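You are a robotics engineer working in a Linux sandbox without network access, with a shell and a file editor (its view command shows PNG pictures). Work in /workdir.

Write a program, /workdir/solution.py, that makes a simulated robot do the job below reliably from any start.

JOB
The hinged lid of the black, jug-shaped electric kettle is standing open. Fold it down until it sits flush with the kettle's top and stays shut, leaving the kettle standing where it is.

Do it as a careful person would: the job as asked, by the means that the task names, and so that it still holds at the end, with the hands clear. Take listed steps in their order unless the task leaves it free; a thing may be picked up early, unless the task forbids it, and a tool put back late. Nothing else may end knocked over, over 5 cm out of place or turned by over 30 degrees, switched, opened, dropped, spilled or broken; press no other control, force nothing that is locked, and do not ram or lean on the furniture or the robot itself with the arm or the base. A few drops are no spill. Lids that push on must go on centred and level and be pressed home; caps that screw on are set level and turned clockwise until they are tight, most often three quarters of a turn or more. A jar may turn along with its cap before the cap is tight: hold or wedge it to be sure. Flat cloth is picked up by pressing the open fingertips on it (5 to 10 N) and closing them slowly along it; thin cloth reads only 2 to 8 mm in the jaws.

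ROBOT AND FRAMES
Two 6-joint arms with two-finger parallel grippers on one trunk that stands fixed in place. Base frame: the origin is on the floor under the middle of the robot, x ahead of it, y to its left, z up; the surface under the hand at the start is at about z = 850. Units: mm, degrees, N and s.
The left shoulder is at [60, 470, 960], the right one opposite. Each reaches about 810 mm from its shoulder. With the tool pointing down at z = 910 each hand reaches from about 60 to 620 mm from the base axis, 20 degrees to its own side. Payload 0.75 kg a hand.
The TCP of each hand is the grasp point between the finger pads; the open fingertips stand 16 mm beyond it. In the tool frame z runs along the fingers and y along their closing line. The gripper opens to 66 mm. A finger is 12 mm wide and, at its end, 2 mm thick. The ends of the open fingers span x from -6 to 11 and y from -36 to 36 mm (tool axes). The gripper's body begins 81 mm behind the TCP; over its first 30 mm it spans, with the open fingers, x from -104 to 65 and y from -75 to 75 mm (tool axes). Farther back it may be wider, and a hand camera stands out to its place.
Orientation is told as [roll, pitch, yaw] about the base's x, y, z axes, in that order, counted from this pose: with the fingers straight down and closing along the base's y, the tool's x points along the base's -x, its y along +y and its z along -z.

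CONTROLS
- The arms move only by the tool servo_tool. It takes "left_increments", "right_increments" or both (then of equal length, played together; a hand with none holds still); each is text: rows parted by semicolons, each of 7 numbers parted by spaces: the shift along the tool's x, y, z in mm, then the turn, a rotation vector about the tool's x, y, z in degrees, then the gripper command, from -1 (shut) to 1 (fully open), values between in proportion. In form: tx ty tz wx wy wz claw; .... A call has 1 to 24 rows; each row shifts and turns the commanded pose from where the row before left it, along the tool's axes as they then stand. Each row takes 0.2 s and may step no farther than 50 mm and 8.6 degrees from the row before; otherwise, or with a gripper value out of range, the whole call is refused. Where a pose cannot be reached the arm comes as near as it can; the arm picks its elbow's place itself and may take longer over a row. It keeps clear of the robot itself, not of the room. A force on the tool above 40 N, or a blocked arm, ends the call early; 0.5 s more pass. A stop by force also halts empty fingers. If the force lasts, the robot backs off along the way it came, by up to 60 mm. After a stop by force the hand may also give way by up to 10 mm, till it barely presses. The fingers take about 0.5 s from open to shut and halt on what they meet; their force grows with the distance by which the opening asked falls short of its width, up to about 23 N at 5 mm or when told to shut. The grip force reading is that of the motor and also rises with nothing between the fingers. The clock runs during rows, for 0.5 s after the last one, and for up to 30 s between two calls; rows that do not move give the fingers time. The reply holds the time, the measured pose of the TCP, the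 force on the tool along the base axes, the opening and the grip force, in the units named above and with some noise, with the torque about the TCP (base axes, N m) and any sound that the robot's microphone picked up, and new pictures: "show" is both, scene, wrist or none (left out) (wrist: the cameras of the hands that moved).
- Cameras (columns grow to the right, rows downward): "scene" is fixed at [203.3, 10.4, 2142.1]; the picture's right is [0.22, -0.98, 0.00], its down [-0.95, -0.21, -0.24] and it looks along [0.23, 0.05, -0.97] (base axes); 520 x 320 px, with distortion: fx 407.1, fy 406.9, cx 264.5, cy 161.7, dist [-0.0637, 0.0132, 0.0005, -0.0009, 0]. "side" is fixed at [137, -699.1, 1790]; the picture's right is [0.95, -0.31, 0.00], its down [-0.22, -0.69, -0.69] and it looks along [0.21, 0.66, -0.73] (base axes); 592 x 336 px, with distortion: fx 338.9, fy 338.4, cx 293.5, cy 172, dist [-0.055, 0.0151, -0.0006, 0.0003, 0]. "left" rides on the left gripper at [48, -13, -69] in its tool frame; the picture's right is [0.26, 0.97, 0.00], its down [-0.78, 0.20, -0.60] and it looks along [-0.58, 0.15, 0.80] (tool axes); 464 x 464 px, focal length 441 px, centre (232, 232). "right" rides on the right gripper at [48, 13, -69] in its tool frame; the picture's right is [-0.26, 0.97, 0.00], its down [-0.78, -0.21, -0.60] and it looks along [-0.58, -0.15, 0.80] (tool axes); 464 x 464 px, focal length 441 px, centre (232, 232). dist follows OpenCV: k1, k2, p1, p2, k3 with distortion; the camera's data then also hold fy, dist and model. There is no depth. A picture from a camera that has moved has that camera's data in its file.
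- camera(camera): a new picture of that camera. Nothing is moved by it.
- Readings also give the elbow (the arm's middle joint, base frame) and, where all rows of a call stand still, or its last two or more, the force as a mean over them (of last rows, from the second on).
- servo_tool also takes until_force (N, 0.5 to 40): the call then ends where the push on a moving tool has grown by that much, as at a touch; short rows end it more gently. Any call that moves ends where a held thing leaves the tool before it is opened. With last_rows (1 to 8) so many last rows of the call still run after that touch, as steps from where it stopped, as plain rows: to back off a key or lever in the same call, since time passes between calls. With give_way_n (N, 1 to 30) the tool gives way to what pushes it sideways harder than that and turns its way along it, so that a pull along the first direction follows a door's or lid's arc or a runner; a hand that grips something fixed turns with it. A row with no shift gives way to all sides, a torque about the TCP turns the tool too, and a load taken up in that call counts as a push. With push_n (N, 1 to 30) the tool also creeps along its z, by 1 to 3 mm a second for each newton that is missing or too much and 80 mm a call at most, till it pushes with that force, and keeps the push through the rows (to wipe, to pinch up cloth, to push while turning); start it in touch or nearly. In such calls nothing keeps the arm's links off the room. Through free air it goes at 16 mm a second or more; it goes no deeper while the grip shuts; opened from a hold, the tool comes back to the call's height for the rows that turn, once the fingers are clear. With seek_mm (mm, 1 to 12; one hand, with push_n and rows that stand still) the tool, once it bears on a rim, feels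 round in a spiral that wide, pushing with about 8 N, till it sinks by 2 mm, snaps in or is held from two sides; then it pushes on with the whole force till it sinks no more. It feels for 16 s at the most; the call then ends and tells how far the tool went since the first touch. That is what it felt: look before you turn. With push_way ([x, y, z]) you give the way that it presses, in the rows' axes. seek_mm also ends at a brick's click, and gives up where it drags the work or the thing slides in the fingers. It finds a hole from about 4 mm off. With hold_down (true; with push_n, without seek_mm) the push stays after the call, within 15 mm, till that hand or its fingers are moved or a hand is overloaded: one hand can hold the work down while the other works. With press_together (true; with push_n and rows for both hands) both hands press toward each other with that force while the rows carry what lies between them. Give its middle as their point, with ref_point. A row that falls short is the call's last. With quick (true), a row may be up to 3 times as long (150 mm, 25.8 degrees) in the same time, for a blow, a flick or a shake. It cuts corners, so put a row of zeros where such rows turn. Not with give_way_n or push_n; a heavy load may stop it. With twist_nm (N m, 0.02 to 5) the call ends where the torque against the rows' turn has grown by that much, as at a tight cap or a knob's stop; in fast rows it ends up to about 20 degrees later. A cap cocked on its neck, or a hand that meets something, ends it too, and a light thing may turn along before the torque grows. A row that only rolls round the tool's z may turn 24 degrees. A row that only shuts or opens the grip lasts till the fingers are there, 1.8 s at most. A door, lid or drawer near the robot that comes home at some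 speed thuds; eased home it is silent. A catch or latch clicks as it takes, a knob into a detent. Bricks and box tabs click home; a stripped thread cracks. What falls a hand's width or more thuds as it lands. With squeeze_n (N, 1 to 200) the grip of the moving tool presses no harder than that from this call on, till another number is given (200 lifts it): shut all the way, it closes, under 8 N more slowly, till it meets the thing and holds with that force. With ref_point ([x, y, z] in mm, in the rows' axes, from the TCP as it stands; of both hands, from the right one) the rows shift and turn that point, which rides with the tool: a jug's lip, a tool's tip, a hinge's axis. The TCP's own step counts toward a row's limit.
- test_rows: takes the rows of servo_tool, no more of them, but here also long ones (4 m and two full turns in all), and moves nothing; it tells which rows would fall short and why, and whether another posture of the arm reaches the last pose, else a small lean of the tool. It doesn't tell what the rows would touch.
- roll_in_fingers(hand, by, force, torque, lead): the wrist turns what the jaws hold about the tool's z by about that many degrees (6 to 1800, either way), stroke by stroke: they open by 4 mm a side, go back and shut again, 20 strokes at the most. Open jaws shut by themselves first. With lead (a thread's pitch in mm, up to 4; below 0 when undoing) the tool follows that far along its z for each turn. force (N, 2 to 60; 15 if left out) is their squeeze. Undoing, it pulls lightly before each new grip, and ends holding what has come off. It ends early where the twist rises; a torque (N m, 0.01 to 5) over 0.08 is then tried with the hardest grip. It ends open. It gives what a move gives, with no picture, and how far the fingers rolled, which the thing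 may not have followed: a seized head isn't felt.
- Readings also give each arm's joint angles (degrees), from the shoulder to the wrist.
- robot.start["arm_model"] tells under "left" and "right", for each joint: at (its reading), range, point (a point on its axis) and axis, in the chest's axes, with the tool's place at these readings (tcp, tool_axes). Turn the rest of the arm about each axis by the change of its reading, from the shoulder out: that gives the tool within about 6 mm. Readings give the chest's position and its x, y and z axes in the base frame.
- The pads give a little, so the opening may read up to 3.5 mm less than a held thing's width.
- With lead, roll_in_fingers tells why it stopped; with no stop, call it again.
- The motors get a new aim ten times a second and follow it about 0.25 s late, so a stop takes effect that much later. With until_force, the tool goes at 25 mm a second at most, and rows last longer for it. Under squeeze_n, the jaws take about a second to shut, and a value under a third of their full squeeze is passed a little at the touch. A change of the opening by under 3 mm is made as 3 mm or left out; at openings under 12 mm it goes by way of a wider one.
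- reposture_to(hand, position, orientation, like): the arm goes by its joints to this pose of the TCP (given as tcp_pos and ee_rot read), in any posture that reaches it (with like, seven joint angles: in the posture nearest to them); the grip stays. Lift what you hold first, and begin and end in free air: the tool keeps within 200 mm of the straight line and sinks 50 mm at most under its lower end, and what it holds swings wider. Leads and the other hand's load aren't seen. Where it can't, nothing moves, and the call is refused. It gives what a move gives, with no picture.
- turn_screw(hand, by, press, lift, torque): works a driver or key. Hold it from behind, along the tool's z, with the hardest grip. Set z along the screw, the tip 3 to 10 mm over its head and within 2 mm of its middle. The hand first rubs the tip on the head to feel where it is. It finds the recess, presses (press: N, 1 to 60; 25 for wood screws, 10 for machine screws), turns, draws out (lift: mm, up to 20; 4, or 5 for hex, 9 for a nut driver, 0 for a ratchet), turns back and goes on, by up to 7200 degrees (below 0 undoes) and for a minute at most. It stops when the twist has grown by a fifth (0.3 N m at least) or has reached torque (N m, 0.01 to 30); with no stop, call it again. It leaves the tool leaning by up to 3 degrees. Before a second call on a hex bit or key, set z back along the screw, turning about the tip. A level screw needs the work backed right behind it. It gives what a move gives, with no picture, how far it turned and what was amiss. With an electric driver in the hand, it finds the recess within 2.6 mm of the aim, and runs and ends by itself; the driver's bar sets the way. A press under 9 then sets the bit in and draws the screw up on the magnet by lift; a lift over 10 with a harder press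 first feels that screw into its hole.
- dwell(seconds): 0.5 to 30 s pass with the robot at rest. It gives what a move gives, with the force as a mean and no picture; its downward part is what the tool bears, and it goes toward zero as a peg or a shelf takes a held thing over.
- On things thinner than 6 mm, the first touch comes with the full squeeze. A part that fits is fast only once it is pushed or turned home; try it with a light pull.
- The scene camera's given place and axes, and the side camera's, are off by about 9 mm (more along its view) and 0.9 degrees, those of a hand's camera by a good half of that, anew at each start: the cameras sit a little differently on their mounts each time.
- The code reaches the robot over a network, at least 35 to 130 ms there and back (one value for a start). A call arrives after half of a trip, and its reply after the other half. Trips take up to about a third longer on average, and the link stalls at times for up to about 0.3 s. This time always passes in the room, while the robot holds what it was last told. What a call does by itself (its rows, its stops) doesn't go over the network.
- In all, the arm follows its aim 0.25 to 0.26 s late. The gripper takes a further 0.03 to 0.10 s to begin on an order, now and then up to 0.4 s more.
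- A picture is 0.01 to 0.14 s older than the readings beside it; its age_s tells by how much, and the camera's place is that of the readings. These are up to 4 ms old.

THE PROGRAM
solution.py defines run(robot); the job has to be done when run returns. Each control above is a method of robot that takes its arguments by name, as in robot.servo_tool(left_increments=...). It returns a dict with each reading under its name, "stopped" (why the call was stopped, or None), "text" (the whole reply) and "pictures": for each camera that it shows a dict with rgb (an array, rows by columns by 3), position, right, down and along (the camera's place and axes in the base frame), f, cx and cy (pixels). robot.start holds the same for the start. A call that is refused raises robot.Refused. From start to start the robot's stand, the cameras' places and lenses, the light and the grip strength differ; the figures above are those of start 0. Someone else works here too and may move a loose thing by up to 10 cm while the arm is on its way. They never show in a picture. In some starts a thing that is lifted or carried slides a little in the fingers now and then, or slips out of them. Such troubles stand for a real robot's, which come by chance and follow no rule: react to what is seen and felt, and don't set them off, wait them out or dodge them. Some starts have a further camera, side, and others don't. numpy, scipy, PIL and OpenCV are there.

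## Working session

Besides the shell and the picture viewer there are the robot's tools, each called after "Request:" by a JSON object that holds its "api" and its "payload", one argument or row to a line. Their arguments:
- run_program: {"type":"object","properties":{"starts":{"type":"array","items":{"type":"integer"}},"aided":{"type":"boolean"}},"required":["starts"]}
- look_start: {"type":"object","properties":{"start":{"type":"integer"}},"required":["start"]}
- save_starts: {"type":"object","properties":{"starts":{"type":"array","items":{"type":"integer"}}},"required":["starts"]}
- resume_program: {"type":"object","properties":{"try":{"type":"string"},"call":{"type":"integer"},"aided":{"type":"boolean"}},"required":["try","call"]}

Start 0 reads:
time_s: 0.0
left_tcp_pos: [300.0, 469.9, 1158.1]
left_ee_rot: [0.1, 0.4, 0.1]
left_wrist_force: [-0.5, -0.4, -0.3]
left_moment: [-0.01, -0.06, -0.03]
left_opening: 66.0
left_grasp_force: 0.1
left_joint angles: [0.1, -19.3, 0.0, 90.8, -0.1, 108.9, 0.1]
left_elbow: [17.0, 469.9, 1263.1]
right_tcp_pos: [300.6, -469.9, 1158.7]
right_ee_rot: [0.2, 0.2, -0.2]
right_wrist_force: [0.1, -0.7, -0.4]
right_moment: [0.02, 0.03, -0.01]
right_opening: 66.0
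right_grasp_force: 0.1
right_joint angles: [-0.2, -19.3, 0.0, 90.7, 0.2, 108.8, 0.1]
right_elbow: [17.0, -470.0, 1262.8]
chest position: [0.0, -0.0, 960.0]
chest axes: [[1.0, 0.0, 0.0], [0.0, 1.0, 0.0], [0.0, 0.0, 1.0]]
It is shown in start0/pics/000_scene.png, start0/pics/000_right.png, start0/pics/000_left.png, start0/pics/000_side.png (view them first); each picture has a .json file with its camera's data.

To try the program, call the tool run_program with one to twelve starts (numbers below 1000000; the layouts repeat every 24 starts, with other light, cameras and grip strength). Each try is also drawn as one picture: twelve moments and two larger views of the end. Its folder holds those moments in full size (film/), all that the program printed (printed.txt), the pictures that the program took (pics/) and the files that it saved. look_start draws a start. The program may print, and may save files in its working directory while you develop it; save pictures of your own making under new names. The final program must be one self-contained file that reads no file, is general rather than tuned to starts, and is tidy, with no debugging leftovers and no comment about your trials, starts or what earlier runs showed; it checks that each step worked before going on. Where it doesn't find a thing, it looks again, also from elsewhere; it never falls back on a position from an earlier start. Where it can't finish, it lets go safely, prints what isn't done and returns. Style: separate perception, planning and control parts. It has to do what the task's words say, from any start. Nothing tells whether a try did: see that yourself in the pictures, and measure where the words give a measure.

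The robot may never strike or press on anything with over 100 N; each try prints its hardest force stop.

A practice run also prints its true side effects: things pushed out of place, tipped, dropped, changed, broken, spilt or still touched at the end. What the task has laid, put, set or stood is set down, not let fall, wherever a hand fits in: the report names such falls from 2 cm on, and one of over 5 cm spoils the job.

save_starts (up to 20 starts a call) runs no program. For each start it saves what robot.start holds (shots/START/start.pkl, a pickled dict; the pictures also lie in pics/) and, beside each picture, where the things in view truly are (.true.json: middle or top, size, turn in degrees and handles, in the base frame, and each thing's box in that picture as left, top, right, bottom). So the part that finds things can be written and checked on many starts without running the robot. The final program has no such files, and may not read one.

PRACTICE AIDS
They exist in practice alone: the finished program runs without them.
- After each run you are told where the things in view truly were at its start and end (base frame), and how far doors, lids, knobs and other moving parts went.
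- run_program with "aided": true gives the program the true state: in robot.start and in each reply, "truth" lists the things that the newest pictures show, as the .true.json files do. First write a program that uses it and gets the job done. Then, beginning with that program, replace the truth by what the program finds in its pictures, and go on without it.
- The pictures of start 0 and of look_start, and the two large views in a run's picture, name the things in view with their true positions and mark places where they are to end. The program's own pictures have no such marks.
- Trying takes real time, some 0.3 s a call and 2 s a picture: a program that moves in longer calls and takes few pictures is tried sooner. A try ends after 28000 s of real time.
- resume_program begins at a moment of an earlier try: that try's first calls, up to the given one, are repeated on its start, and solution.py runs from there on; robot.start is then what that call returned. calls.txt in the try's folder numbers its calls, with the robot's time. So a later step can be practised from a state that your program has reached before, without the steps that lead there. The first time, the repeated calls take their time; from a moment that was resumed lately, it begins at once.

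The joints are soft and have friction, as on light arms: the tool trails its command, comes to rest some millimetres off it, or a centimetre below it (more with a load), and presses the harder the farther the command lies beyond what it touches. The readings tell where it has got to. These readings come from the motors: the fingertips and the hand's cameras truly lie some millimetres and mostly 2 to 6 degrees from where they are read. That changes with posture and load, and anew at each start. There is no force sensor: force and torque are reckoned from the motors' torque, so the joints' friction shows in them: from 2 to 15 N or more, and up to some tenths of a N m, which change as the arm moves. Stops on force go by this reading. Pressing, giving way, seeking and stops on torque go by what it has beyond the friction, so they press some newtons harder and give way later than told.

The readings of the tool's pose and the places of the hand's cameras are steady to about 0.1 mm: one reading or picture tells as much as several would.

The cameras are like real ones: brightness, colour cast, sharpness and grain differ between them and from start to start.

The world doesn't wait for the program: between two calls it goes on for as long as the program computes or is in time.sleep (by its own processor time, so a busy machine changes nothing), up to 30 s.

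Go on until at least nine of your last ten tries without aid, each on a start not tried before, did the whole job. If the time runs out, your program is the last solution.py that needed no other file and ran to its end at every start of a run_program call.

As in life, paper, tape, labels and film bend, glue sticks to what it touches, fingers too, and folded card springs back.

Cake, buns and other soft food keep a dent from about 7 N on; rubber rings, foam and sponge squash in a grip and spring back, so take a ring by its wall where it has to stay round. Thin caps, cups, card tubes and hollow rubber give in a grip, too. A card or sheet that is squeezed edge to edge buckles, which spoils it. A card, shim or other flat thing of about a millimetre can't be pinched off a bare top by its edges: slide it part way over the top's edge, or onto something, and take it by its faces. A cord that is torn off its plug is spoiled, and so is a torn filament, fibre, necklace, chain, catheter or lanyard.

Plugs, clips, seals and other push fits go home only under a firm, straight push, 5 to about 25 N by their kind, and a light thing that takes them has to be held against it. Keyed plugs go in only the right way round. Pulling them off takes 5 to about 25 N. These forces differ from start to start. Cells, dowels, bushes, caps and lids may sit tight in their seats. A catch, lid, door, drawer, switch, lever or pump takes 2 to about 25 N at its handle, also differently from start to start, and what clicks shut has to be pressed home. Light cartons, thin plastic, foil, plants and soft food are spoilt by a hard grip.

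```bash
cd /workdir; ls -laR . | head -50; for f in start0/pics/*.json; do echo $f; cat $f; echo; done; nproc; python3 -c "import sys; print(sys.version)"; pip list 2>/dev/null
```

```text
.:
total 16
drwxr-xr-x  4 agent agent 4096 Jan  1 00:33 .
drwxr-xr-x 22 root  root  4096 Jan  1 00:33 ..
drwxr-xr-x  2 agent agent 4096 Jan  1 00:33 pics
drwxr-xr-x  3 agent agent 4096 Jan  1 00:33 start0

./pics:
total 8
drwxr-xr-x 2 agent agent 4096 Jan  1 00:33 .
drwxr-xr-x 4 agent agent 4096 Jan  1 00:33 ..

./start0:
total 12
drwxr-xr-x 3 agent agent 4096 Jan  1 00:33 .
drwxr-xr-x 4 agent agent 4096 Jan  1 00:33 ..
drwxr-xr-x 2 agent agent 4096 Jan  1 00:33 pics

./start0/pics:
total 1132
drwxr-xr-x 2 agent agent   4096 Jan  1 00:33 .
drwxr-xr-x 3 agent agent   4096 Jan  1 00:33 ..
-rw-r--r-- 1 agent agent    196 Jan  1  1970 000_left.json
-rw-r--r-- 1 agent agent 308562 Jan  1  1970 000_left.png
-rw-r--r-- 1 agent agent    196 Jan  1  1970 000_right.json
-rw-r--r-- 1 agent agent 270270 Jan  1  1970 000_right.png
-rw-r--r-- 1 agent agent    274 Jan  1  1970 000_scene.json
-rw-r--r-- 1 agent agent 284115 Jan  1  1970 000_scene.png
-rw-r--r-- 1 agent agent    274 Jan  1  1970 000_side.json
-rw-r--r-- 1 agent agent 262740 Jan  1  1970 000_side.png
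start0/pics/000_left.json
{"position": [253.3, 457.2, 1228.0], "right": [-0.2571, 0.9664, 0.0048], "down": [0.7792, 0.2044, 0.5926], "along": [0.5717, 0.1561, -0.8055], "f": 441.3, "cx": 232.0, "cy": 232.0, "age_s": 0.036}
start0/pics/000_right.json
{"position": [253.4, -457.5, 1228.1], "right": [0.26, 0.9656, 0.0035], "down": [0.7765, -0.2113, 0.5936], "along": [0.5739, -0.1517, -0.8047], "f": 441.3, "cx": 232.0, "cy": 232.0, "age_s": 0.045}
start0/pics/000_scene.json
{"position": [203.3, 10.4, 2142.1], "right": [0.2205, -0.9754, 0.0], "down": [-0.9472, -0.2142, -0.2384], "along": [0.2326, 0.0526, -0.9712], "f": 407.1, "cx": 264.5, "cy": 161.7, "fy": 406.9, "dist": [-0.0637, 0.0132, 0.0005, -0.0009, 0], "model": "radial", "age_s": 0.021}
start0/pics/000_side.json
{"position": [137.0, -699.1, 1790.0], "right": [0.9519, -0.3065, 0.0], "down": [-0.2224, -0.6907, -0.6881], "along": [0.2109, 0.655, -0.7256], "f": 338.9, "cx": 293.5, "cy": 172.0, "fy": 338.4, "dist": [-0.055, 0.0151, -0.0006, 0.0003, 0], "model": "radial", "age_s": 0.049}
2
3.13.15 (main, Aug  5 2026, 12:25:43) [GCC 15.3.0]
```

View /workdir/start0/pics/000_scene.png

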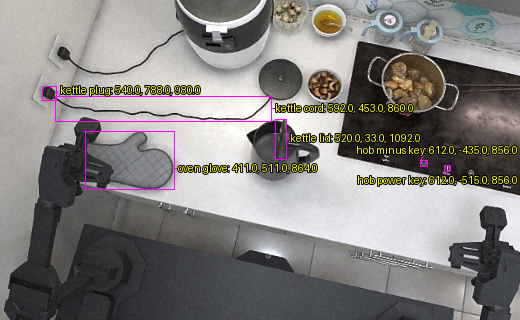

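View /workdir/start0/pics/000_side.png

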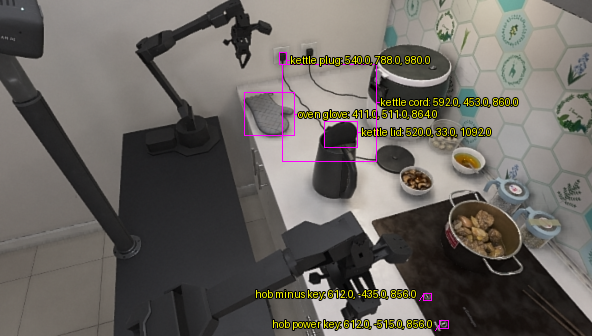

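View /workdir/start0/pics/000_left.png

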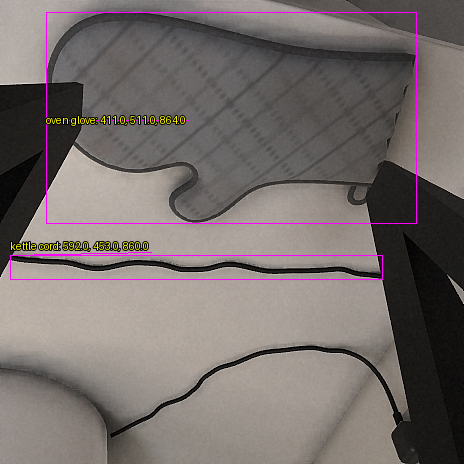

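View /workdir/start0/pics/000_right.png

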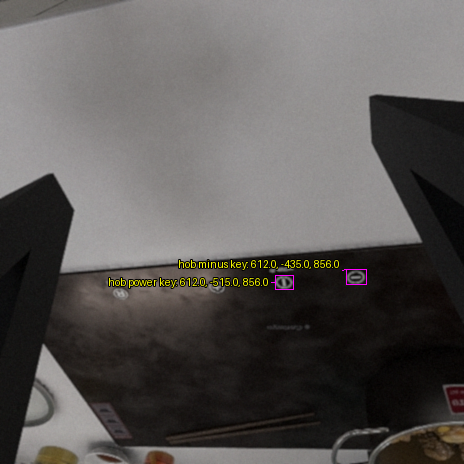

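Request:
{"api": "save_starts", "payload": {
  "starts": [0,1,2,3,4,5,6,7,8,9,10,11]
}}

```text
shots/0: start.pkl, pics/000_scene.true.json, pics/000_right.true.json, pics/000_left.true.json, pics/000_side.true.json
shots/1: start.pkl, pics/000_scene.true.json, pics/000_right.true.json, pics/000_left.true.json, pics/000_side.true.json
shots/2: start.pkl, pics/000_scene.true.json, pics/000_right.true.json, pics/000_left.true.json, pics/000_side.true.json
shots/3: start.pkl, pics/000_scene.true.json, pics/000_right.true.json, pics/000_left.true.json, pics/000_side.true.json
shots/4: start.pkl, pics/000_scene.true.json, pics/000_right.true.json, pics/000_left.true.json, pics/000_side.true.json
shots/5: start.pkl, pics/000_scene.true.json, pics/000_right.true.json, pics/000_left.true.json, pics/000_side.true.json
shots/6: start.pkl, pics/000_scene.true.json, pics/000_right.true.json, pics/000_left.true.json, pics/000_side.true.json
shots/7: start.pkl, pics/000_scene.true.json, pics/000_right.true.json, pics/000_left.true.json, pics/000_side.true.json
shots/8: start.pkl, pics/000_scene.true.json, pics/000_right.true.json, pics/000_left.true.json, pics/000_side.true.json
shots/9: start.pkl, pics/000_scene.true.json, pics/000_right.true.json, pics/000_left.true.json, pics/000_side.true.json
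shots/10: start.pkl, pics/000_scene.true.json, pics/000_right.true.json, pics/000_left.true.json, pics/000_side.true.json
shots/11: start.pkl, pics/000_scene.true.json, pics/000_right.true.json, pics/000_left.true.json, pics/000_side.true.json
```

```bash
cd /workdir; ls shots/0 shots/0/pics; cat shots/0/pics/000_scene.true.json; echo; python3 -c "
import pickle
d=pickle.load(open('shots/0/start.pkl','rb'))
for k,v in d.items():
    if k=='pictures':
        for c,p in v.items(): print(c,{a:(b if a!='rgb' else b.shape) for a,b in p.items()})
    else: print(k,repr(v))
"; python3 -c "
import numpy, scipy, cv2, PIL
print(numpy.__version__, scipy.__version__, cv2.__version__, PIL.__version__)
try:
    import matplotlib; print('mpl')
except Exception as e: print(e)
"; free -g; which gcc g++
```

```text
shots/0:
pics
start.pkl

shots/0/pics:
000_left.json
000_left.png
000_left.true.json
000_right.json
000_right.png
000_right.true.json
000_scene.json
000_scene.png
000_scene.true.json
000_side.json
000_side.png
000_side.true.json
{"time_s": 0.0, "things": [{"name": "kettle lid", "centre": [520.0, 33.0, 1092.0], "handles": [[520.0, 34.0, 1144.0]], "moves": "turns", "axis": [1.0, 0.0, 0.0], "pivot": [520.0, 25.0, 1059.0], "now": 84.8, "shut_open": [0.0, 85.0], "box": [275, 119, 286, 159]}, {"name": "oven glove", "centre": [411.0, 511.0, 864.0], "size": [292.0, 180.0, 28.0], "yaw": -82.0, "tilt": 0, "foot_top_z": [850.0, 878.0], "box": [85, 131, 174, 189]}, {"name": "kettle cord", "centre": [592.0, 453.0, 860.0], "corners": [[723.0, 107.0, 856.0], [540.0, 778.0, 936.0], [540.0, 777.0, 950.0], [697.0, 118.0, 854.0]], "top_z": 950.0, "box": [55, 96, 271, 121]}, {"name": "kettle plug", "centre": [540.0, 788.0, 980.0], "size": [34.0, 38.0, 43.0], "yaw": 0.0, "tilt": 90, "foot_top_z":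 [961.0, 999.0], "box": [42, 86, 56, 100]}, {"name": "hob power key", "centre": [612.0, -515.0, 856.0], "handles": [[612.0, -515.0, 858.0]], "moves": "slides", "axis": [0.0, 0.0, -1.0], "now": -0.0, "shut_open": [0.0, 2.0], "box": [444, 165, 450, 171]}, {"name": "hob minus key", "centre": [612.0, -435.0, 856.0], "handles": [[612.0, -435.0, 858.0]], "moves": "slides", "axis": [0.0, 0.0, -1.0], "now": -0.0, "shut_open": [0.0, 2.0], "box": [420, 160, 427, 166]}]}
stopped None
text 'time_s: 0.0\nleft_tcp_pos: [300.0, 469.9, 1158.1]\nleft_ee_rot: [0.1, 0.4, 0.1]\nleft_wrist_force: [-0.5, -0.4, -0.3]\nleft_moment: [-0.01, -0.06, -0.03]\nleft_opening: 66.0\nleft_grasp_force: 0.1\nleft_joint angles: [0.1, -19.3, 0.0, 90.8, -0.1, 108.9, 0.1]\nleft_elbow: [17.0, 469.9, 1263.1]\nright_tcp_pos: [300.6, -469.9, 1158.7]\nright_ee_rot: [0.2, 0.2, -0.2]\nright_wrist_force: [0.1, -0.7, -0.4]\nright_moment: [0.02, 0.03, -0.01]\nright_opening: 66.0\nright_grasp_force: 0.1\nright_joint angles: [-0.2, -19.3, 0.0, 90.7, 0.2, 108.8, 0.1]\nright_elbow: [17.0, -470.0, 1262.8]\nchest position: [0.0, -0.0, 960.0]\nchest axes: [[1.0, 0.0, 0.0], [0.0, 1.0, 0.0], [0.0, 0.0, 1.0]]'
time_s 0.0
left_tcp_pos [300.0, 469.9, 1158.1]
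left_ee_rot [0.1, 0.4, 0.1]
left_wrist_force [-0.5, -0.4, -0.3]
left_moment [-0.01, -0.06, -0.03]
left_opening 66.0
left_grasp_force 0.1
left_joint angles [0.1, -19.3, 0.0, 90.8, -0.1, 108.9, 0.1]
left_elbow [17.0, 469.9, 1263.1]
right_tcp_pos [300.6, -469.9, 1158.7]
right_ee_rot [0.2, 0.2, -0.2]
right_wrist_force [0.1, -0.7, -0.4]
right_moment [0.02, 0.03, -0.01]
right_opening 66.0
right_grasp_force 0.1
right_joint angles [-0.2, -19.3, 0.0, 90.7, 0.2, 108.8, 0.1]
right_elbow [17.0, -470.0, 1262.8]
chest position [0.0, -0.0, 960.0]
chest axes [[1.0, 0.0, 0.0], [0.0, 1.0, 0.0], [0.0, 0.0, 1.0]]
scene {'position': array([ 203.3,   10.4, 2142.1]), 'right': array([ 0.2205, -0.9754,  0.    ]), 'down': array([-0.9472, -0.2142, -0.2384]), 'along': array([ 0.2326,  0.0526, -0.9712]), 'f': 407.1, 'cx': 264.5, 'cy': 161.7, 'fy': 406.9, 'dist': array([-0.0637,  0.0132,  0.0005, -0.0009,  0.    ]), 'model': 'radial', 'age_s': 0.021, 'rgb': (320, 520, 3)}
right {'position': array([ 253.4, -457.5, 1228.1]), 'right': array([0.26  , 0.9656, 0.0035]), 'down': array([ 0.7765, -0.2113,  0.5936]), 'along': array([ 0.5739, -0.1517, -0.8047]), 'f': 441.3, 'cx': 232.0, 'cy': 232.0, 'age_s': 0.045, 'rgb': (464, 464, 3)}
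left {'position': array([ 253.3,  457.2, 1228. ]), 'right': array([-0.2571,  0.9664,  0.0048]), 'down': array([0.7792, 0.2044, 0.5926]), 'along': array([ 0.5717,  0.1561, -0.8055]), 'f': 441.3, 'cx': 232.0, 'cy': 232.0, 'age_s': 0.036, 'rgb': (464, 464, 3)}
side {'position': array([ 137. , -699.1, 1790. ]), 'right': array([ 0.9519, -0.3065,  0.    ]), 'down': array([-0.2224, -0.6907, -0.6881]), 'along': array([ 0.2109,  0.655 , -0.7256]), 'f': 338.9, 'cx': 293.5, 'cy': 172.0, 'fy': 338.4, 'dist': array([-0.055 ,  0.0151, -0.0006,  0.0003,  0.    ]), 'model': 'radial', 'age_s': 0.049, 'rgb': (336, 592, 3)}
arm_model {'left': {'at': [0.1, -19.32, 0.0, 90.83, -0.12, 108.92, 0.08], 'range': [[-175.0, 175.0], [-104.0, 70.0], [0.0, 0.0], [2.0, 178.0], [-175.0, 175.0], [-105.0, 126.0], [-175.0, 175.0]], 'point': [[60.0, 470.0, -48.1], [60.0, 470.0, 0.0], [60.0, 470.0, 0.0], [16.9, 470.1, 302.8], [206.6, 469.8, 366.2], [301.5, 469.6, 397.9], [300.7, 469.8, 293.2]], 'axis': [[0.0, 0.0, -1.0], [0.0017, 1.0, 0.0], [0.0, 0.0, 0.0], [0.0017, 1.0, 0.0], [-0.9484, 0.0016, -0.3171], [0.001, 1.0, 0.0021], [0.0076, -0.0021, 1.0]], 'slides': [False, False, False, False, False, False, False], 'tcp': [300.0, 470.0, 198.2], 'tool_axes': [[-1.0, -0.0012, 0.0068], [-0.0012, 1.0, 0.0021], [-0.0068, 0.0021, -1.0]]}, 'right': {'at': [-0.16, -19.32, 0.0, 90.72, 0.18, 108.85, 0.06], 'range': [[-175.0, 175.0], [-104.0, 70.0], [0.0, 0.0], [2.0, 178.0], [-175.0, 175.0], [-105.0, 126.0], [-175.0, 175.0]], 'point': [[60.0, -470.0, -48.0], [60.0, -470.0, 0.0], [60.0, -470.0, 0.0], [17.0, -469.9, 302.8], [206.5, -470.4, 366.6], [301.3, -470.7, 398.5], [300.8, -470.3, 293.7]], 'axis': [[0.0, 0.0, 1.0], [0.0027, 1.0, 0.0], [0.0, 0.0, 0.0], [0.0027, 1.0, 0.0], [0.9478, -0.0026, 0.3189], [0.0017, 1.0, 0.003],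 [-0.0043, 0.003, -1.0]], 'slides': [False, False, False, False, False, False, False], 'tcp': [300.5, -470.1, 198.7], 'tool_axes': [[-1.0, 0.0035, 0.0035], [0.0036, 1.0, 0.003], [-0.0035, 0.003, -1.0]]}}
2.3.5 1.16.1 4.12.0 12.3.0
No module named 'matplotlib'
               total        used        free      shared  buff/cache   available
Mem:               3           0           3           0           0           3
Swap:              0           0           0which: no gcc in (/usr/local/sbin:/usr/local/bin:/usr/sbin:/usr/bin:/sbin:/bin)
which: no g++ in (/usr/local/sbin:/usr/local/bin:/usr/sbin:/usr/bin:/sbin:/bin)
```

```bash
cd /workdir; cat > util.py <<'E'
import pickle, json, numpy as np, cv2, os
def load(s):
    return pickle.load(open(f'shots/{s}/start.pkl','rb'))
def truth(s):
    out={}
    for c in ['left','right','side','scene']:
        p=f'shots/{s}/pics/000_{c}.true.json'
        if os.path.exists(p):
            for t in json.load(open(p))['things']: out[t['name']]=t
    return out
def sheet(ims, cols, path):
    h=max(i.shape[0] for i in ims); w=max(i.shape[1] for i in ims)
    rows=(len(ims)+cols-1)//cols
    S=np.zeros((rows*h,cols*w,3),np.uint8)
    for k,i in enumerate(ims):
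        S[k//cols*h:k//cols*h+i.shape[0],k%cols*w:k%cols*w+i.shape[1]]=i
    cv2.imwrite(path,S[...,::-1])
E
mkdir -p v; python3 -c "
from util import *
ims=[]
for s in range(12):
    d=load(s); t=truth(s)
    l=t.get('kettle lid')
    print(s, list(d['pictures']), {k:v for k,v in l.items() if k not in('name','moves')}, list(t))
    print('   ', d['left_tcp_pos'], d['right_tcp_pos'], d['chest position'], d['pictures']['scene']['position'], d['pictures']['scene']['rgb'].shape, d['pictures']['scene']['f'])
    im=d['pictures']['scene']['rgb'].copy(); cv2.putText(im,str(s),(5,20),0,0.7,(255,0,0),2); ims.append(im)
sheet(ims,3,'v/a.png')
"
```

```text
0 ['scene', 'right', 'left', 'side'] {'centre': [520.0, 33.0, 1092.0], 'handles': [[520.0, 34.0, 1144.0]], 'axis': [1.0, 0.0, 0.0], 'pivot': [520.0, 25.0, 1059.0], 'now': 84.8, 'shut_open': [0.0, 85.0], 'box': [275, 119, 286, 159]} ['kettle lid', 'oven glove', 'kettle cord', 'kettle plug', 'hob power key', 'hob minus key']
    [300.0, 469.9, 1158.1] [300.6, -469.9, 1158.7] [0.0, -0.0, 960.0] [ 203.3   10.4 2142.1] (320, 520, 3) 407.1
1 ['scene', 'right', 'left', 'side'] {'centre': [570.0, -17.0, 1092.0], 'handles': [[570.0, -16.0, 1144.0]], 'axis': [1.0, 0.0, 0.0], 'pivot': [570.0, -25.0, 1059.0], 'now': 84.8, 'shut_open': [0.0, 85.0], 'box': [296, 224, 317, 268]} ['kettle lid', 'oven glove', 'kettle plug']
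    [300.3, 470.8, 1158.3] [300.2, -470.2, 1158.3] [0.1, -0.1, 960.0] [ 655.4 -163.3 2123. ] (320, 520, 3) 407.1
2 ['scene', 'right', 'left', 'side'] {'centre': [520.0, -17.0, 1092.0], 'handles': [[520.0, -16.0, 1144.0]], 'axis': [1.0, 0.0, 0.0], 'pivot': [520.0, -25.0, 1059.0], 'now': 84.8, 'shut_open': [0.0, 85.0], 'box': [257, 233, 290, 267]} ['kettle lid', 'oven glove', 'kettle plug', 'kettle cord', 'hob minus key', 'hob power key']
    [300.4, 470.7, 1158.0] [300.4, -469.9, 1158.4] [0.2, 0.1, 959.8] [ 598.7 -119.4 2128.3] (320, 520, 3) 407.1
3 ['scene', 'right', 'left', 'side'] {'centre': [520.0, 33.0, 1092.0], 'handles': [[520.0, 34.0, 1144.0]], 'axis': [1.0, 0.0, 0.0], 'pivot': [520.0, 25.0, 1059.0], 'now': 84.8, 'shut_open': [0.0, 85.0], 'box': [307, 211, 324, 255]} ['kettle lid', 'oven glove', 'kettle cord', 'kettle plug', 'hob minus key', 'hob power key']
    [300.5, 470.1, 1158.4] [300.4, -470.1, 1158.3] [0.1, 0.2, 960.0] [ 614.7  -65.8 2128.5] (320, 520, 3) 407.1
4 ['scene', 'right', 'left', 'side'] {'centre': [570.0, -17.0, 1092.0], 'handles': [[570.0, -16.0, 1144.0]], 'axis': [1.0, 0.0, 0.0], 'pivot': [570.0, -25.0, 1059.0], 'now': 84.8, 'shut_open': [0.0, 85.0], 'box': [289, 222, 307, 267]} ['kettle lid', 'oven glove', 'kettle plug']
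    [300.4, 470.1, 1157.9] [300.5, -470.4, 1158.2] [0.0, -0.0, 959.9] [ 672.  -138.5 2124.2] (320, 520, 3) 407.1
5 ['scene', 'right', 'left', 'side'] {'centre': [520.0, -17.0, 1092.0], 'handles': [[520.0, -16.0, 1144.0]], 'axis': [1.0, 0.0, 0.0], 'pivot': [520.0, -25.0, 1059.0], 'now': 84.8, 'shut_open': [0.0, 85.0], 'box': [281, 212, 301, 253]} ['kettle lid', 'oven glove', 'kettle plug', 'kettle cord', 'hob minus key', 'hob power key', 'left ring key']
    [300.7, 470.2, 1158.3] [300.5, -470.3, 1158.7] [0.1, 0.0, 960.1] [ 586.8  -60.2 2134. ] (320, 520, 3) 407.1
6 ['scene', 'right', 'left', 'side'] {'centre': [520.0, 33.0, 1092.0], 'handles': [[520.0, 34.0, 1144.0]], 'axis': [1.0, 0.0, 0.0], 'pivot': [520.0, 25.0, 1059.0], 'now': 84.8, 'shut_open': [0.0, 85.0], 'box': [270, 231, 304, 263]} ['kettle lid', 'oven glove', 'kettle cord', 'kettle plug', 'hob minus key', 'hob power key']
    [300.2, 470.1, 1158.3] [300.5, -470.1, 1158.5] [0.1, -0.2, 960.0] [ 575.6 -100.2 2132.8] (320, 520, 3) 407.1
7 ['scene', 'right', 'left', 'side'] {'centre': [570.0, -17.0, 1092.0], 'handles': [[570.0, -16.0, 1144.0]], 'axis': [1.0, 0.0, 0.0], 'pivot': [570.0, -25.0, 1059.0], 'now': 84.8, 'shut_open': [0.0, 85.0], 'box': [280, 211, 292, 255]} ['kettle lid', 'oven glove', 'kettle plug']
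    [300.4, 469.5, 1158.1] [300.6, -469.6, 1158.8] [0.2, 0.1, 959.9] [ 701.4  -95.9 2121.8] (320, 520, 3) 407.1
8 ['scene', 'right', 'left', 'side'] {'centre': [520.0, -17.0, 1092.0], 'handles': [[520.0, -16.0, 1144.0]], 'axis': [1.0, 0.0, 0.0], 'pivot': [520.0, -25.0, 1059.0], 'now': 84.8, 'shut_open': [0.0, 85.0], 'box': [276, 210, 297, 251]} ['kettle lid', 'oven glove', 'kettle plug', 'kettle cord', 'hob minus key', 'hob power key', 'left ring key']
    [300.2, 470.2, 1158.0] [300.0, -469.8, 1158.5] [0.1, -0.1, 960.1] [ 596.1  -43.7 2135.1] (320, 520, 3) 407.1
9 ['scene', 'right', 'left', 'side'] {'centre': [520.0, 33.0, 1092.0], 'handles': [[520.0, 34.0, 1144.0]], 'axis': [1.0, 0.0, 0.0], 'pivot': [520.0, 25.0, 1059.0], 'now': 84.8, 'shut_open': [0.0, 85.0], 'box': [248, 222, 276, 259]} ['kettle lid', 'oven glove', 'kettle cord', 'kettle plug', 'hob minus key', 'hob power key']
    [300.6, 470.3, 1157.4] [300.8, -470.1, 1158.3] [0.0, -0.1, 960.1] [ 583.    -3.2 2138.1] (320, 520, 3) 407.1
10 ['scene', 'right', 'left', 'side'] {'centre': [570.0, -17.0, 1092.0], 'handles': [[570.0, -16.0, 1144.0]], 'axis': [1.0, 0.0, 0.0], 'pivot': [570.0, -25.0, 1059.0], 'now': 84.8, 'shut_open': [0.0, 85.0], 'box': [274, 212, 286, 257]} ['kettle lid', 'oven glove', 'kettle plug']
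    [300.2, 470.3, 1158.1] [300.6, -470.2, 1158.1] [-0.1, 0.0, 959.9] [ 615.3  -66.9 2143.7] (320, 520, 3) 407.1
11 ['scene', 'right', 'left', 'side'] {'centre': [520.0, -17.0, 1092.0], 'handles': [[520.0, -16.0, 1144.0]], 'axis': [1.0, 0.0, 0.0], 'pivot': [520.0, -25.0, 1059.0], 'now': 84.8, 'shut_open': [0.0, 85.0], 'box': [236, 227, 263, 265]} ['kettle lid', 'oven glove', 'kettle plug', 'kettle cord', 'hob minus key', 'hob power key', 'left ring key']
    [300.2, 470.2, 1158.0] [300.3, -470.4, 1157.6] [-0.1, -0.1, 960.1] [ 608.8   -8.9 2134.5] (320, 520, 3) 407.1
```

View /workdir/v/a.png

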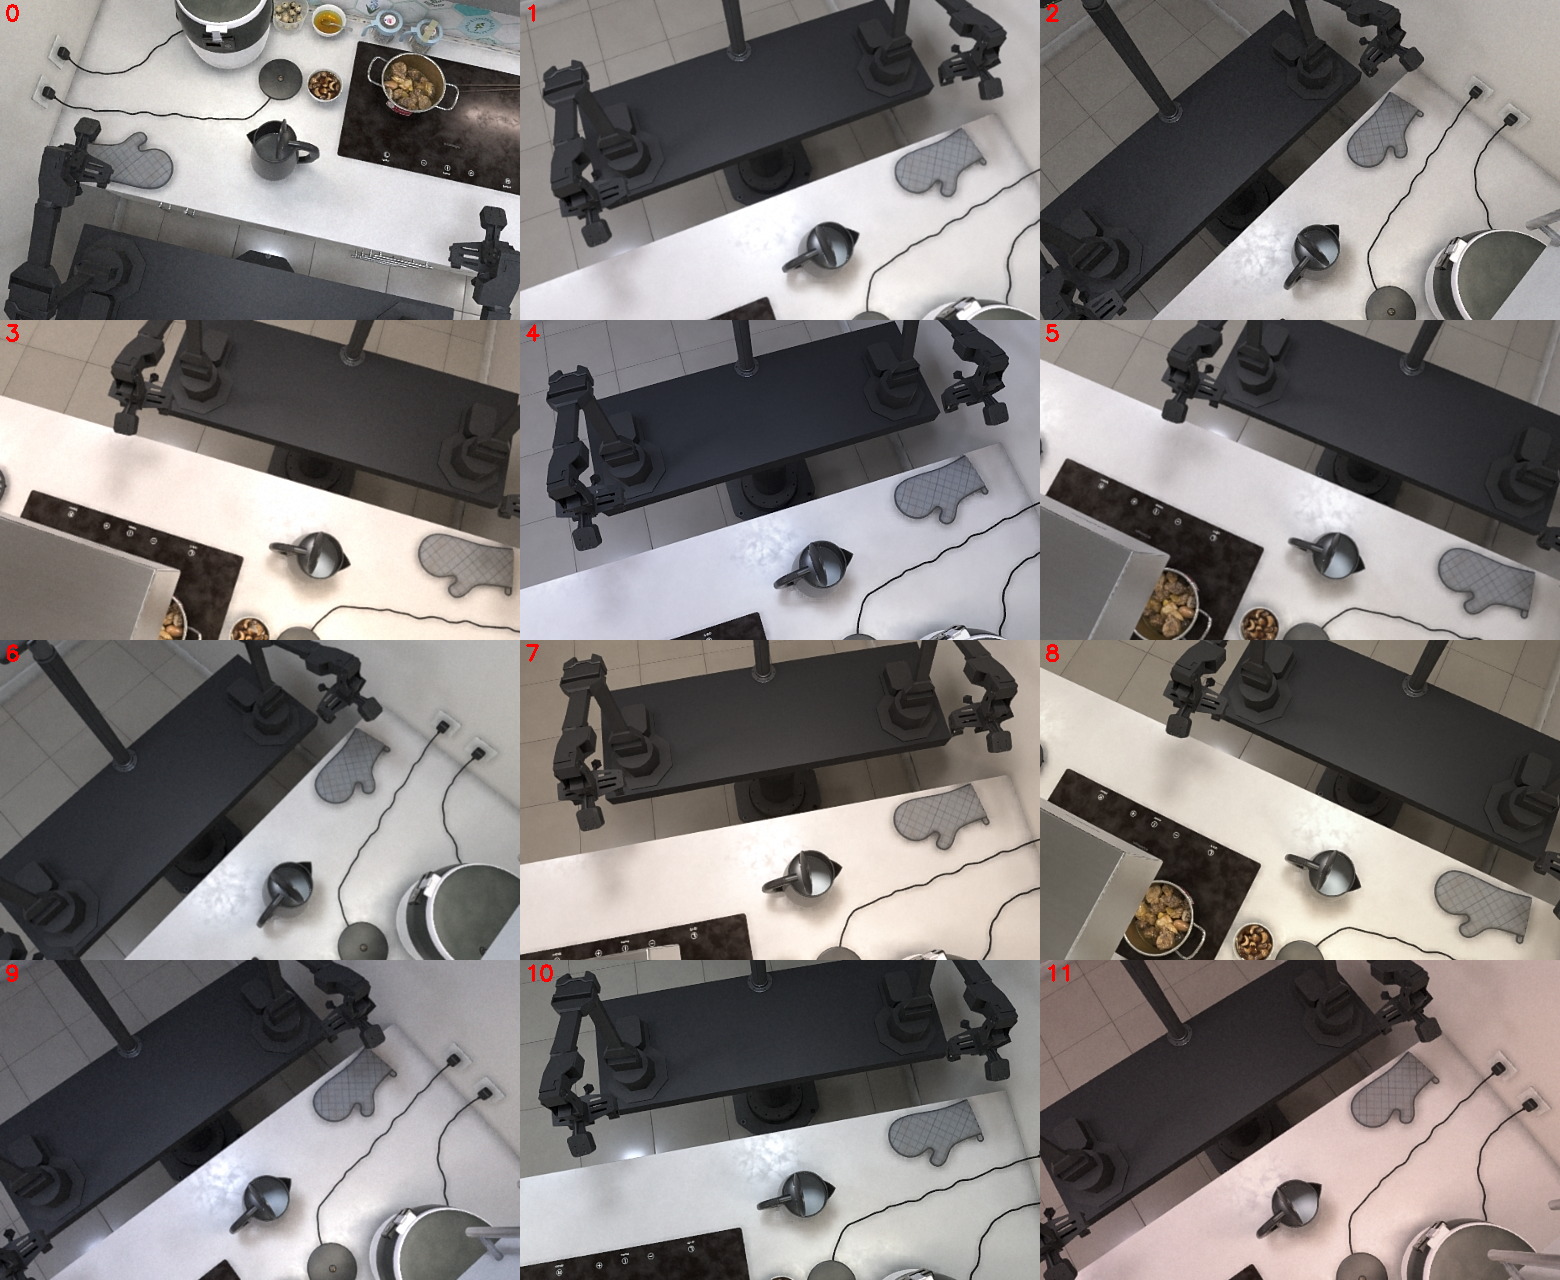

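Request:
{"api": "save_starts", "payload": {
  "starts": [12,13,14,15,16,17,18,19,20,21,22,23,100,101,102,1003,1004,1005,50007,777778]
}}

```text
shots/12: start.pkl, pics/000_scene.true.json, pics/000_right.true.json, pics/000_left.true.json, pics/000_side.true.json
shots/13: start.pkl, pics/000_scene.true.json, pics/000_right.true.json, pics/000_left.true.json, pics/000_side.true.json
shots/14: start.pkl, pics/000_scene.true.json, pics/000_right.true.json, pics/000_left.true.json, pics/000_side.true.json
shots/15: start.pkl, pics/000_scene.true.json, pics/000_right.true.json, pics/000_left.true.json, pics/000_side.true.json
shots/16: start.pkl, pics/000_scene.true.json, pics/000_right.true.json, pics/000_left.true.json, pics/000_side.true.json
shots/17: start.pkl, pics/000_scene.true.json, pics/000_right.true.json, pics/000_left.true.json, pics/000_side.true.json
shots/18: start.pkl, pics/000_scene.true.json, pics/000_right.true.json, pics/000_left.true.json, pics/000_side.true.json
shots/19: start.pkl, pics/000_scene.true.json, pics/000_right.true.json, pics/000_left.true.json, pics/000_side.true.json
shots/20: start.pkl, pics/000_scene.true.json, pics/000_right.true.json, pics/000_left.true.json, pics/000_side.true.json
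shots/21: start.pkl, pics/000_scene.true.json, pics/000_right.true.json, pics/000_left.true.json, pics/000_side.true.json
shots/22: start.pkl, pics/000_scene.true.json, pics/000_right.true.json, pics/000_left.true.json, pics/000_side.true.json
shots/23: start.pkl, pics/000_scene.true.json, pics/000_right.true.json, pics/000_left.true.json, pics/000_side.true.json
shots/100: start.pkl, pics/000_scene.true.json, pics/000_right.true.json, pics/000_left.true.json, pics/000_side.true.json
shots/101: start.pkl, pics/000_scene.true.json, pics/000_right.true.json, pics/000_left.true.json, pics/000_side.true.json
shots/102: start.pkl, pics/000_scene.true.json, pics/000_right.true.json, pics/000_left.true.json, pics/000_side.true.json
shots/1003: start.pkl, pics/000_scene.true.json, pics/000_right.true.json, pics/000_left.true.json, pics/000_side.true.json
shots/1004: start.pkl, pics/000_scene.true.json, pics/000_right.true.json, pics/000_left.true.json, pics/000_side.true.json
shots/1005: start.pkl, pics/000_scene.true.json, pics/000_right.true.json, pics/000_left.true.json, pics/000_side.true.json
shots/50007: start.pkl, pics/000_scene.true.json, pics/000_right.true.json, pics/000_left.true.json, pics/000_side.true.json
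shots/777778: start.pkl, pics/000_scene.true.json, pics/000_right.true.json, pics/000_left.true.json, pics/000_side.true.json
```

```bash
cd /workdir; python3 -c "
from util import *
ims=[];ims2=[]
for s in sorted(int(x) for x in os.listdir('shots')):
    d=load(s); t=truth(s)
    l=t.get('kettle lid')
    print(s, list(d['pictures']), {k:v for k,v in l.items() if k not in('name','moves','box')}, d['pictures']['scene']['position'], d['pictures'].get('side',{}).get('position'))
    if s>=12:
        im=d['pictures']['scene']['rgb'].copy(); cv2.putText(im,str(s),(5,20),0,0.7,(255,0,0),2); ims.append(im)
    if 'side' in d['pictures'] and s<12:
        im=d['pictures']['side']['rgb'].copy(); cv2.putText(im,str(s),(5,20),0,0.7,(255,0,0),2); ims2.append(im)
sheet(ims,4,'v/a.png')
sheet(ims2,3,'v/b.png')
"
```

```text
0 ['scene', 'right', 'left', 'side'] {'centre': [520.0, 33.0, 1092.0], 'handles': [[520.0, 34.0, 1144.0]], 'axis': [1.0, 0.0, 0.0], 'pivot': [520.0, 25.0, 1059.0], 'now': 84.8, 'shut_open': [0.0, 85.0]} [ 203.3   10.4 2142.1] [ 137.  -699.1 1790. ]
1 ['scene', 'right', 'left', 'side'] {'centre': [570.0, -17.0, 1092.0], 'handles': [[570.0, -16.0, 1144.0]], 'axis': [1.0, 0.0, 0.0], 'pivot': [570.0, -25.0, 1059.0], 'now': 84.8, 'shut_open': [0.0, 85.0]} [ 655.4 -163.3 2123. ] [ 331.9  581.9 1953.1]
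2 ['scene', 'right', 'left', 'side'] {'centre': [520.0, -17.0, 1092.0], 'handles': [[520.0, -16.0, 1144.0]], 'axis': [1.0, 0.0, 0.0], 'pivot': [520.0, -25.0, 1059.0], 'now': 84.8, 'shut_open': [0.0, 85.0]} [ 598.7 -119.4 2128.3] [  48.3 -570.3 1875.4]
3 ['scene', 'right', 'left', 'side'] {'centre': [520.0, 33.0, 1092.0], 'handles': [[520.0, 34.0, 1144.0]], 'axis': [1.0, 0.0, 0.0], 'pivot': [520.0, 25.0, 1059.0], 'now': 84.8, 'shut_open': [0.0, 85.0]} [ 614.7  -65.8 2128.5] [ -24.2 -692.3 1676.1]
4 ['scene', 'right', 'left', 'side'] {'centre': [570.0, -17.0, 1092.0], 'handles': [[570.0, -16.0, 1144.0]], 'axis': [1.0, 0.0, 0.0], 'pivot': [570.0, -25.0, 1059.0], 'now': 84.8, 'shut_open': [0.0, 85.0]} [ 672.  -138.5 2124.2] [ -19.5 -682.6 1673.3]
5 ['scene', 'right', 'left', 'side'] {'centre': [520.0, -17.0, 1092.0], 'handles': [[520.0, -16.0, 1144.0]], 'axis': [1.0, 0.0, 0.0], 'pivot': [520.0, -25.0, 1059.0], 'now': 84.8, 'shut_open': [0.0, 85.0]} [ 586.8  -60.2 2134. ] [ -28.9 -563.  1829.3]
6 ['scene', 'right', 'left', 'side'] {'centre': [520.0, 33.0, 1092.0], 'handles': [[520.0, 34.0, 1144.0]], 'axis': [1.0, 0.0, 0.0], 'pivot': [520.0, 25.0, 1059.0], 'now': 84.8, 'shut_open': [0.0, 85.0]} [ 575.6 -100.2 2132.8] [  42.6 -664.4 1764.8]
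7 ['scene', 'right', 'left', 'side'] {'centre': [570.0, -17.0, 1092.0], 'handles': [[570.0, -16.0, 1144.0]], 'axis': [1.0, 0.0, 0.0], 'pivot': [570.0, -25.0, 1059.0], 'now': 84.8, 'shut_open': [0.0, 85.0]} [ 701.4  -95.9 2121.8] [-192.5 -819.4 1994.4]
8 ['scene', 'right', 'left', 'side'] {'centre': [520.0, -17.0, 1092.0], 'handles': [[520.0, -16.0, 1144.0]], 'axis': [1.0, 0.0, 0.0], 'pivot': [520.0, -25.0, 1059.0], 'now': 84.8, 'shut_open': [0.0, 85.0]} [ 596.1  -43.7 2135.1] [-174.2 -575.1 1681.3]
9 ['scene', 'right', 'left', 'side'] {'centre': [520.0, 33.0, 1092.0], 'handles': [[520.0, 34.0, 1144.0]], 'axis': [1.0, 0.0, 0.0], 'pivot': [520.0, 25.0, 1059.0], 'now': 84.8, 'shut_open': [0.0, 85.0]} [ 583.    -3.2 2138.1] [ -23.5 -863.2 2070.7]
10 ['scene', 'right', 'left', 'side'] {'centre': [570.0, -17.0, 1092.0], 'handles': [[570.0, -16.0, 1144.0]], 'axis': [1.0, 0.0, 0.0], 'pivot': [570.0, -25.0, 1059.0], 'now': 84.8, 'shut_open': [0.0, 85.0]} [ 615.3  -66.9 2143.7] [ 386.   593.6 1948.9]
11 ['scene', 'right', 'left', 'side'] {'centre': [520.0, -17.0, 1092.0], 'handles': [[520.0, -16.0, 1144.0]], 'axis': [1.0, 0.0, 0.0], 'pivot': [520.0, -25.0, 1059.0], 'now': 84.8, 'shut_open': [0.0, 85.0]} [ 608.8   -8.9 2134.5] [ 596.7 -584.1 1925. ]
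12 ['scene', 'right', 'left', 'side'] {'centre': [520.0, 33.0, 1092.0], 'handles': [[520.0, 34.0, 1144.0]], 'axis': [1.0, 0.0, 0.0], 'pivot': [520.0, 25.0, 1059.0], 'now': 84.8, 'shut_open': [0.0, 85.0]} [ 590.1 -152.6 2122.8] [ 243.2  566.5 1943.4]
13 ['scene', 'right', 'left', 'side'] {'centre': [570.0, -17.0, 1092.0], 'handles': [[570.0, -16.0, 1144.0]], 'axis': [1.0, 0.0, 0.0], 'pivot': [570.0, -25.0, 1059.0], 'now': 84.8, 'shut_open': [0.0, 85.0]} [  79.1 -103.5 2093. ] [  71.5  581.9 1869.4]
14 ['scene', 'right', 'left', 'side'] {'centre': [520.0, -17.0, 1092.0], 'handles': [[520.0, -16.0, 1144.0]], 'axis': [1.0, 0.0, 0.0], 'pivot': [520.0, -25.0, 1059.0], 'now': 84.8, 'shut_open': [0.0, 85.0]} [ 251.5  230.1 2116.2] [  -4.2 -525.5 1880.5]
15 ['scene', 'right', 'left', 'side'] {'centre': [570.0, -17.0, 1092.0], 'handles': [[570.0, -16.0, 1144.0]], 'axis': [1.0, 0.0, 0.0], 'pivot': [570.0, -25.0, 1059.0], 'now': 84.8, 'shut_open': [0.0, 85.0]} [ 414.2 -324.2 2106. ] [ -84.9  589.5 1724.2]
16 ['scene', 'right', 'left', 'side'] {'centre': [520.0, -17.0, 1092.0], 'handles': [[520.0, -16.0, 1144.0]], 'axis': [1.0, 0.0, 0.0], 'pivot': [520.0, -25.0, 1059.0], 'now': 84.8, 'shut_open': [0.0, 85.0]} [ 615.2 -194.2 2109.2] [-113.3  616.6 1699.5]
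17 ['scene', 'right', 'left', 'side'] {'centre': [520.0, -17.0, 1092.0], 'handles': [[520.0, -16.0, 1144.0]], 'axis': [1.0, 0.0, 0.0], 'pivot': [520.0, -25.0, 1059.0], 'now': 84.8, 'shut_open': [0.0, 85.0]} [ 636.3   -8.5 2126.1] [ 617.7 -664.6 1836.2]
18 ['scene', 'right', 'left', 'side'] {'centre': [520.0, -17.0, 1092.0], 'handles': [[520.0, -16.0, 1144.0]], 'axis': [1.0, 0.0, 0.0], 'pivot': [520.0, -25.0, 1059.0], 'now': 84.8, 'shut_open': [0.0, 85.0]} [ 650.8 -192.1 2099.8] [-162.2 -632.4 2187.5]
19 ['scene', 'right', 'left', 'side'] {'centre': [520.0, -17.0, 1092.0], 'handles': [[520.0, -16.0, 1144.0]], 'axis': [1.0, 0.0, 0.0], 'pivot': [520.0, -25.0, 1059.0], 'now': 84.8, 'shut_open': [0.0, 85.0]} [ 521.6  -84.1 2142. ] [-133.7  501.9 1798.1]
20 ['scene', 'right', 'left', 'side'] {'centre': [520.0, -17.0, 1092.0], 'handles': [[520.0, -16.0, 1144.0]], 'axis': [1.0, 0.0, 0.0], 'pivot': [520.0, -25.0, 1059.0], 'now': 84.8, 'shut_open': [0.0, 85.0]} [ 647.6  -35.1 2124.9] [  -7.1 -528.7 1879.1]
21 ['scene', 'right', 'left', 'side'] {'centre': [520.0, -17.0, 1092.0], 'handles': [[520.0, -16.0, 1144.0]], 'axis': [1.0, 0.0, 0.0], 'pivot': [520.0, -25.0, 1059.0], 'now': 84.8, 'shut_open': [0.0, 85.0]} [ 589.9 -146.7 2124.8] [-175.  -690.6 2139.5]
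22 ['scene', 'right', 'left', 'side'] {'centre': [520.0, -17.0, 1092.0], 'handles': [[520.0, -16.0, 1144.0]], 'axis': [1.0, 0.0, 0.0], 'pivot': [520.0, -25.0, 1059.0], 'now': 84.8, 'shut_open': [0.0, 85.0]} [ 580.1 -132.4 2128.8] [-143.1 -562.4 1730. ]
23 ['scene', 'right', 'left', 'side'] {'centre': [520.0, -17.0, 1092.0], 'handles': [[520.0, -16.0, 1144.0]], 'axis': [1.0, 0.0, 0.0], 'pivot': [520.0, -25.0, 1059.0], 'now': 84.8, 'shut_open': [0.0, 85.0]} [ 618.5  -88.8 2125. ] [-133.1 -577.7 1721.8]
100 ['scene', 'right', 'left', 'side'] {'centre': [570.0, -17.0, 1092.0], 'handles': [[570.0, -16.0, 1144.0]], 'axis': [1.0, 0.0, 0.0], 'pivot': [570.0, -25.0, 1059.0], 'now': 84.8, 'shut_open': [0.0, 85.0]} [ 356.4  -21.6 2162. ] [-251.5 -738.3 2023.6]
101 ['scene', 'right', 'left', 'side'] {'centre': [520.0, -17.0, 1092.0], 'handles': [[520.0, -16.0, 1144.0]], 'axis': [1.0, 0.0, 0.0], 'pivot': [520.0, -25.0, 1059.0], 'now': 84.8, 'shut_open': [0.0, 85.0]} [ 654.4 -246.8 2084.2] [ 418.5  541.4 1979. ]
102 ['scene', 'right', 'left', 'side'] {'centre': [520.0, 33.0, 1092.0], 'handles': [[520.0, 34.0, 1144.0]], 'axis': [1.0, 0.0, 0.0], 'pivot': [520.0, 25.0, 1059.0], 'now': 84.8, 'shut_open': [0.0, 85.0]} [ 556.     7.1 2137.6] [  48.8  555.6 1883.9]
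1003 ['scene', 'right', 'left', 'side'] {'centre': [520.0, -17.0, 1092.0], 'handles': [[520.0, -16.0, 1144.0]], 'axis': [1.0, 0.0, 0.0], 'pivot': [520.0, -25.0, 1059.0], 'now': 84.8, 'shut_open': [0.0, 85.0]} [ 212.   -52.4 2137.4] [ 366.3 -666.  1874.6]
1004 ['scene', 'right', 'left', 'side'] {'centre': [520.0, -17.0, 1092.0], 'handles': [[520.0, -16.0, 1144.0]], 'axis': [1.0, 0.0, 0.0], 'pivot': [520.0, -25.0, 1059.0], 'now': 84.8, 'shut_open': [0.0, 85.0]} [ 527.5  263.9 2112.6] [ -68.3 -543.  1823.7]
1005 ['scene', 'right', 'left', 'side'] {'centre': [520.0, -17.0, 1092.0], 'handles': [[520.0, -16.0, 1144.0]], 'axis': [1.0, 0.0, 0.0], 'pivot': [520.0, -25.0, 1059.0], 'now': 84.8, 'shut_open': [0.0, 85.0]} [  80.9  -85.4 2098.5] [-128.9 -588.4 1715.8]
50007 ['scene', 'right', 'left', 'side'] {'centre': [570.0, -17.0, 1092.0], 'handles': [[570.0, -16.0, 1144.0]], 'axis': [1.0, 0.0, 0.0], 'pivot': [570.0, -25.0, 1059.0], 'now': 84.8, 'shut_open': [0.0, 85.0]} [ 669.4 -102.  2127.9] [ 536.9  569.5 1958. ]
777778 ['scene', 'right', 'left', 'side'] {'centre': [570.0, -17.0, 1092.0], 'handles': [[570.0, -16.0, 1144.0]], 'axis': [1.0, 0.0, 0.0], 'pivot': [570.0, -25.0, 1059.0], 'now': 84.8, 'shut_open': [0.0, 85.0]} [  96.2  -28.1 2099.5] [  22.2 -917.4 2023.3]
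```

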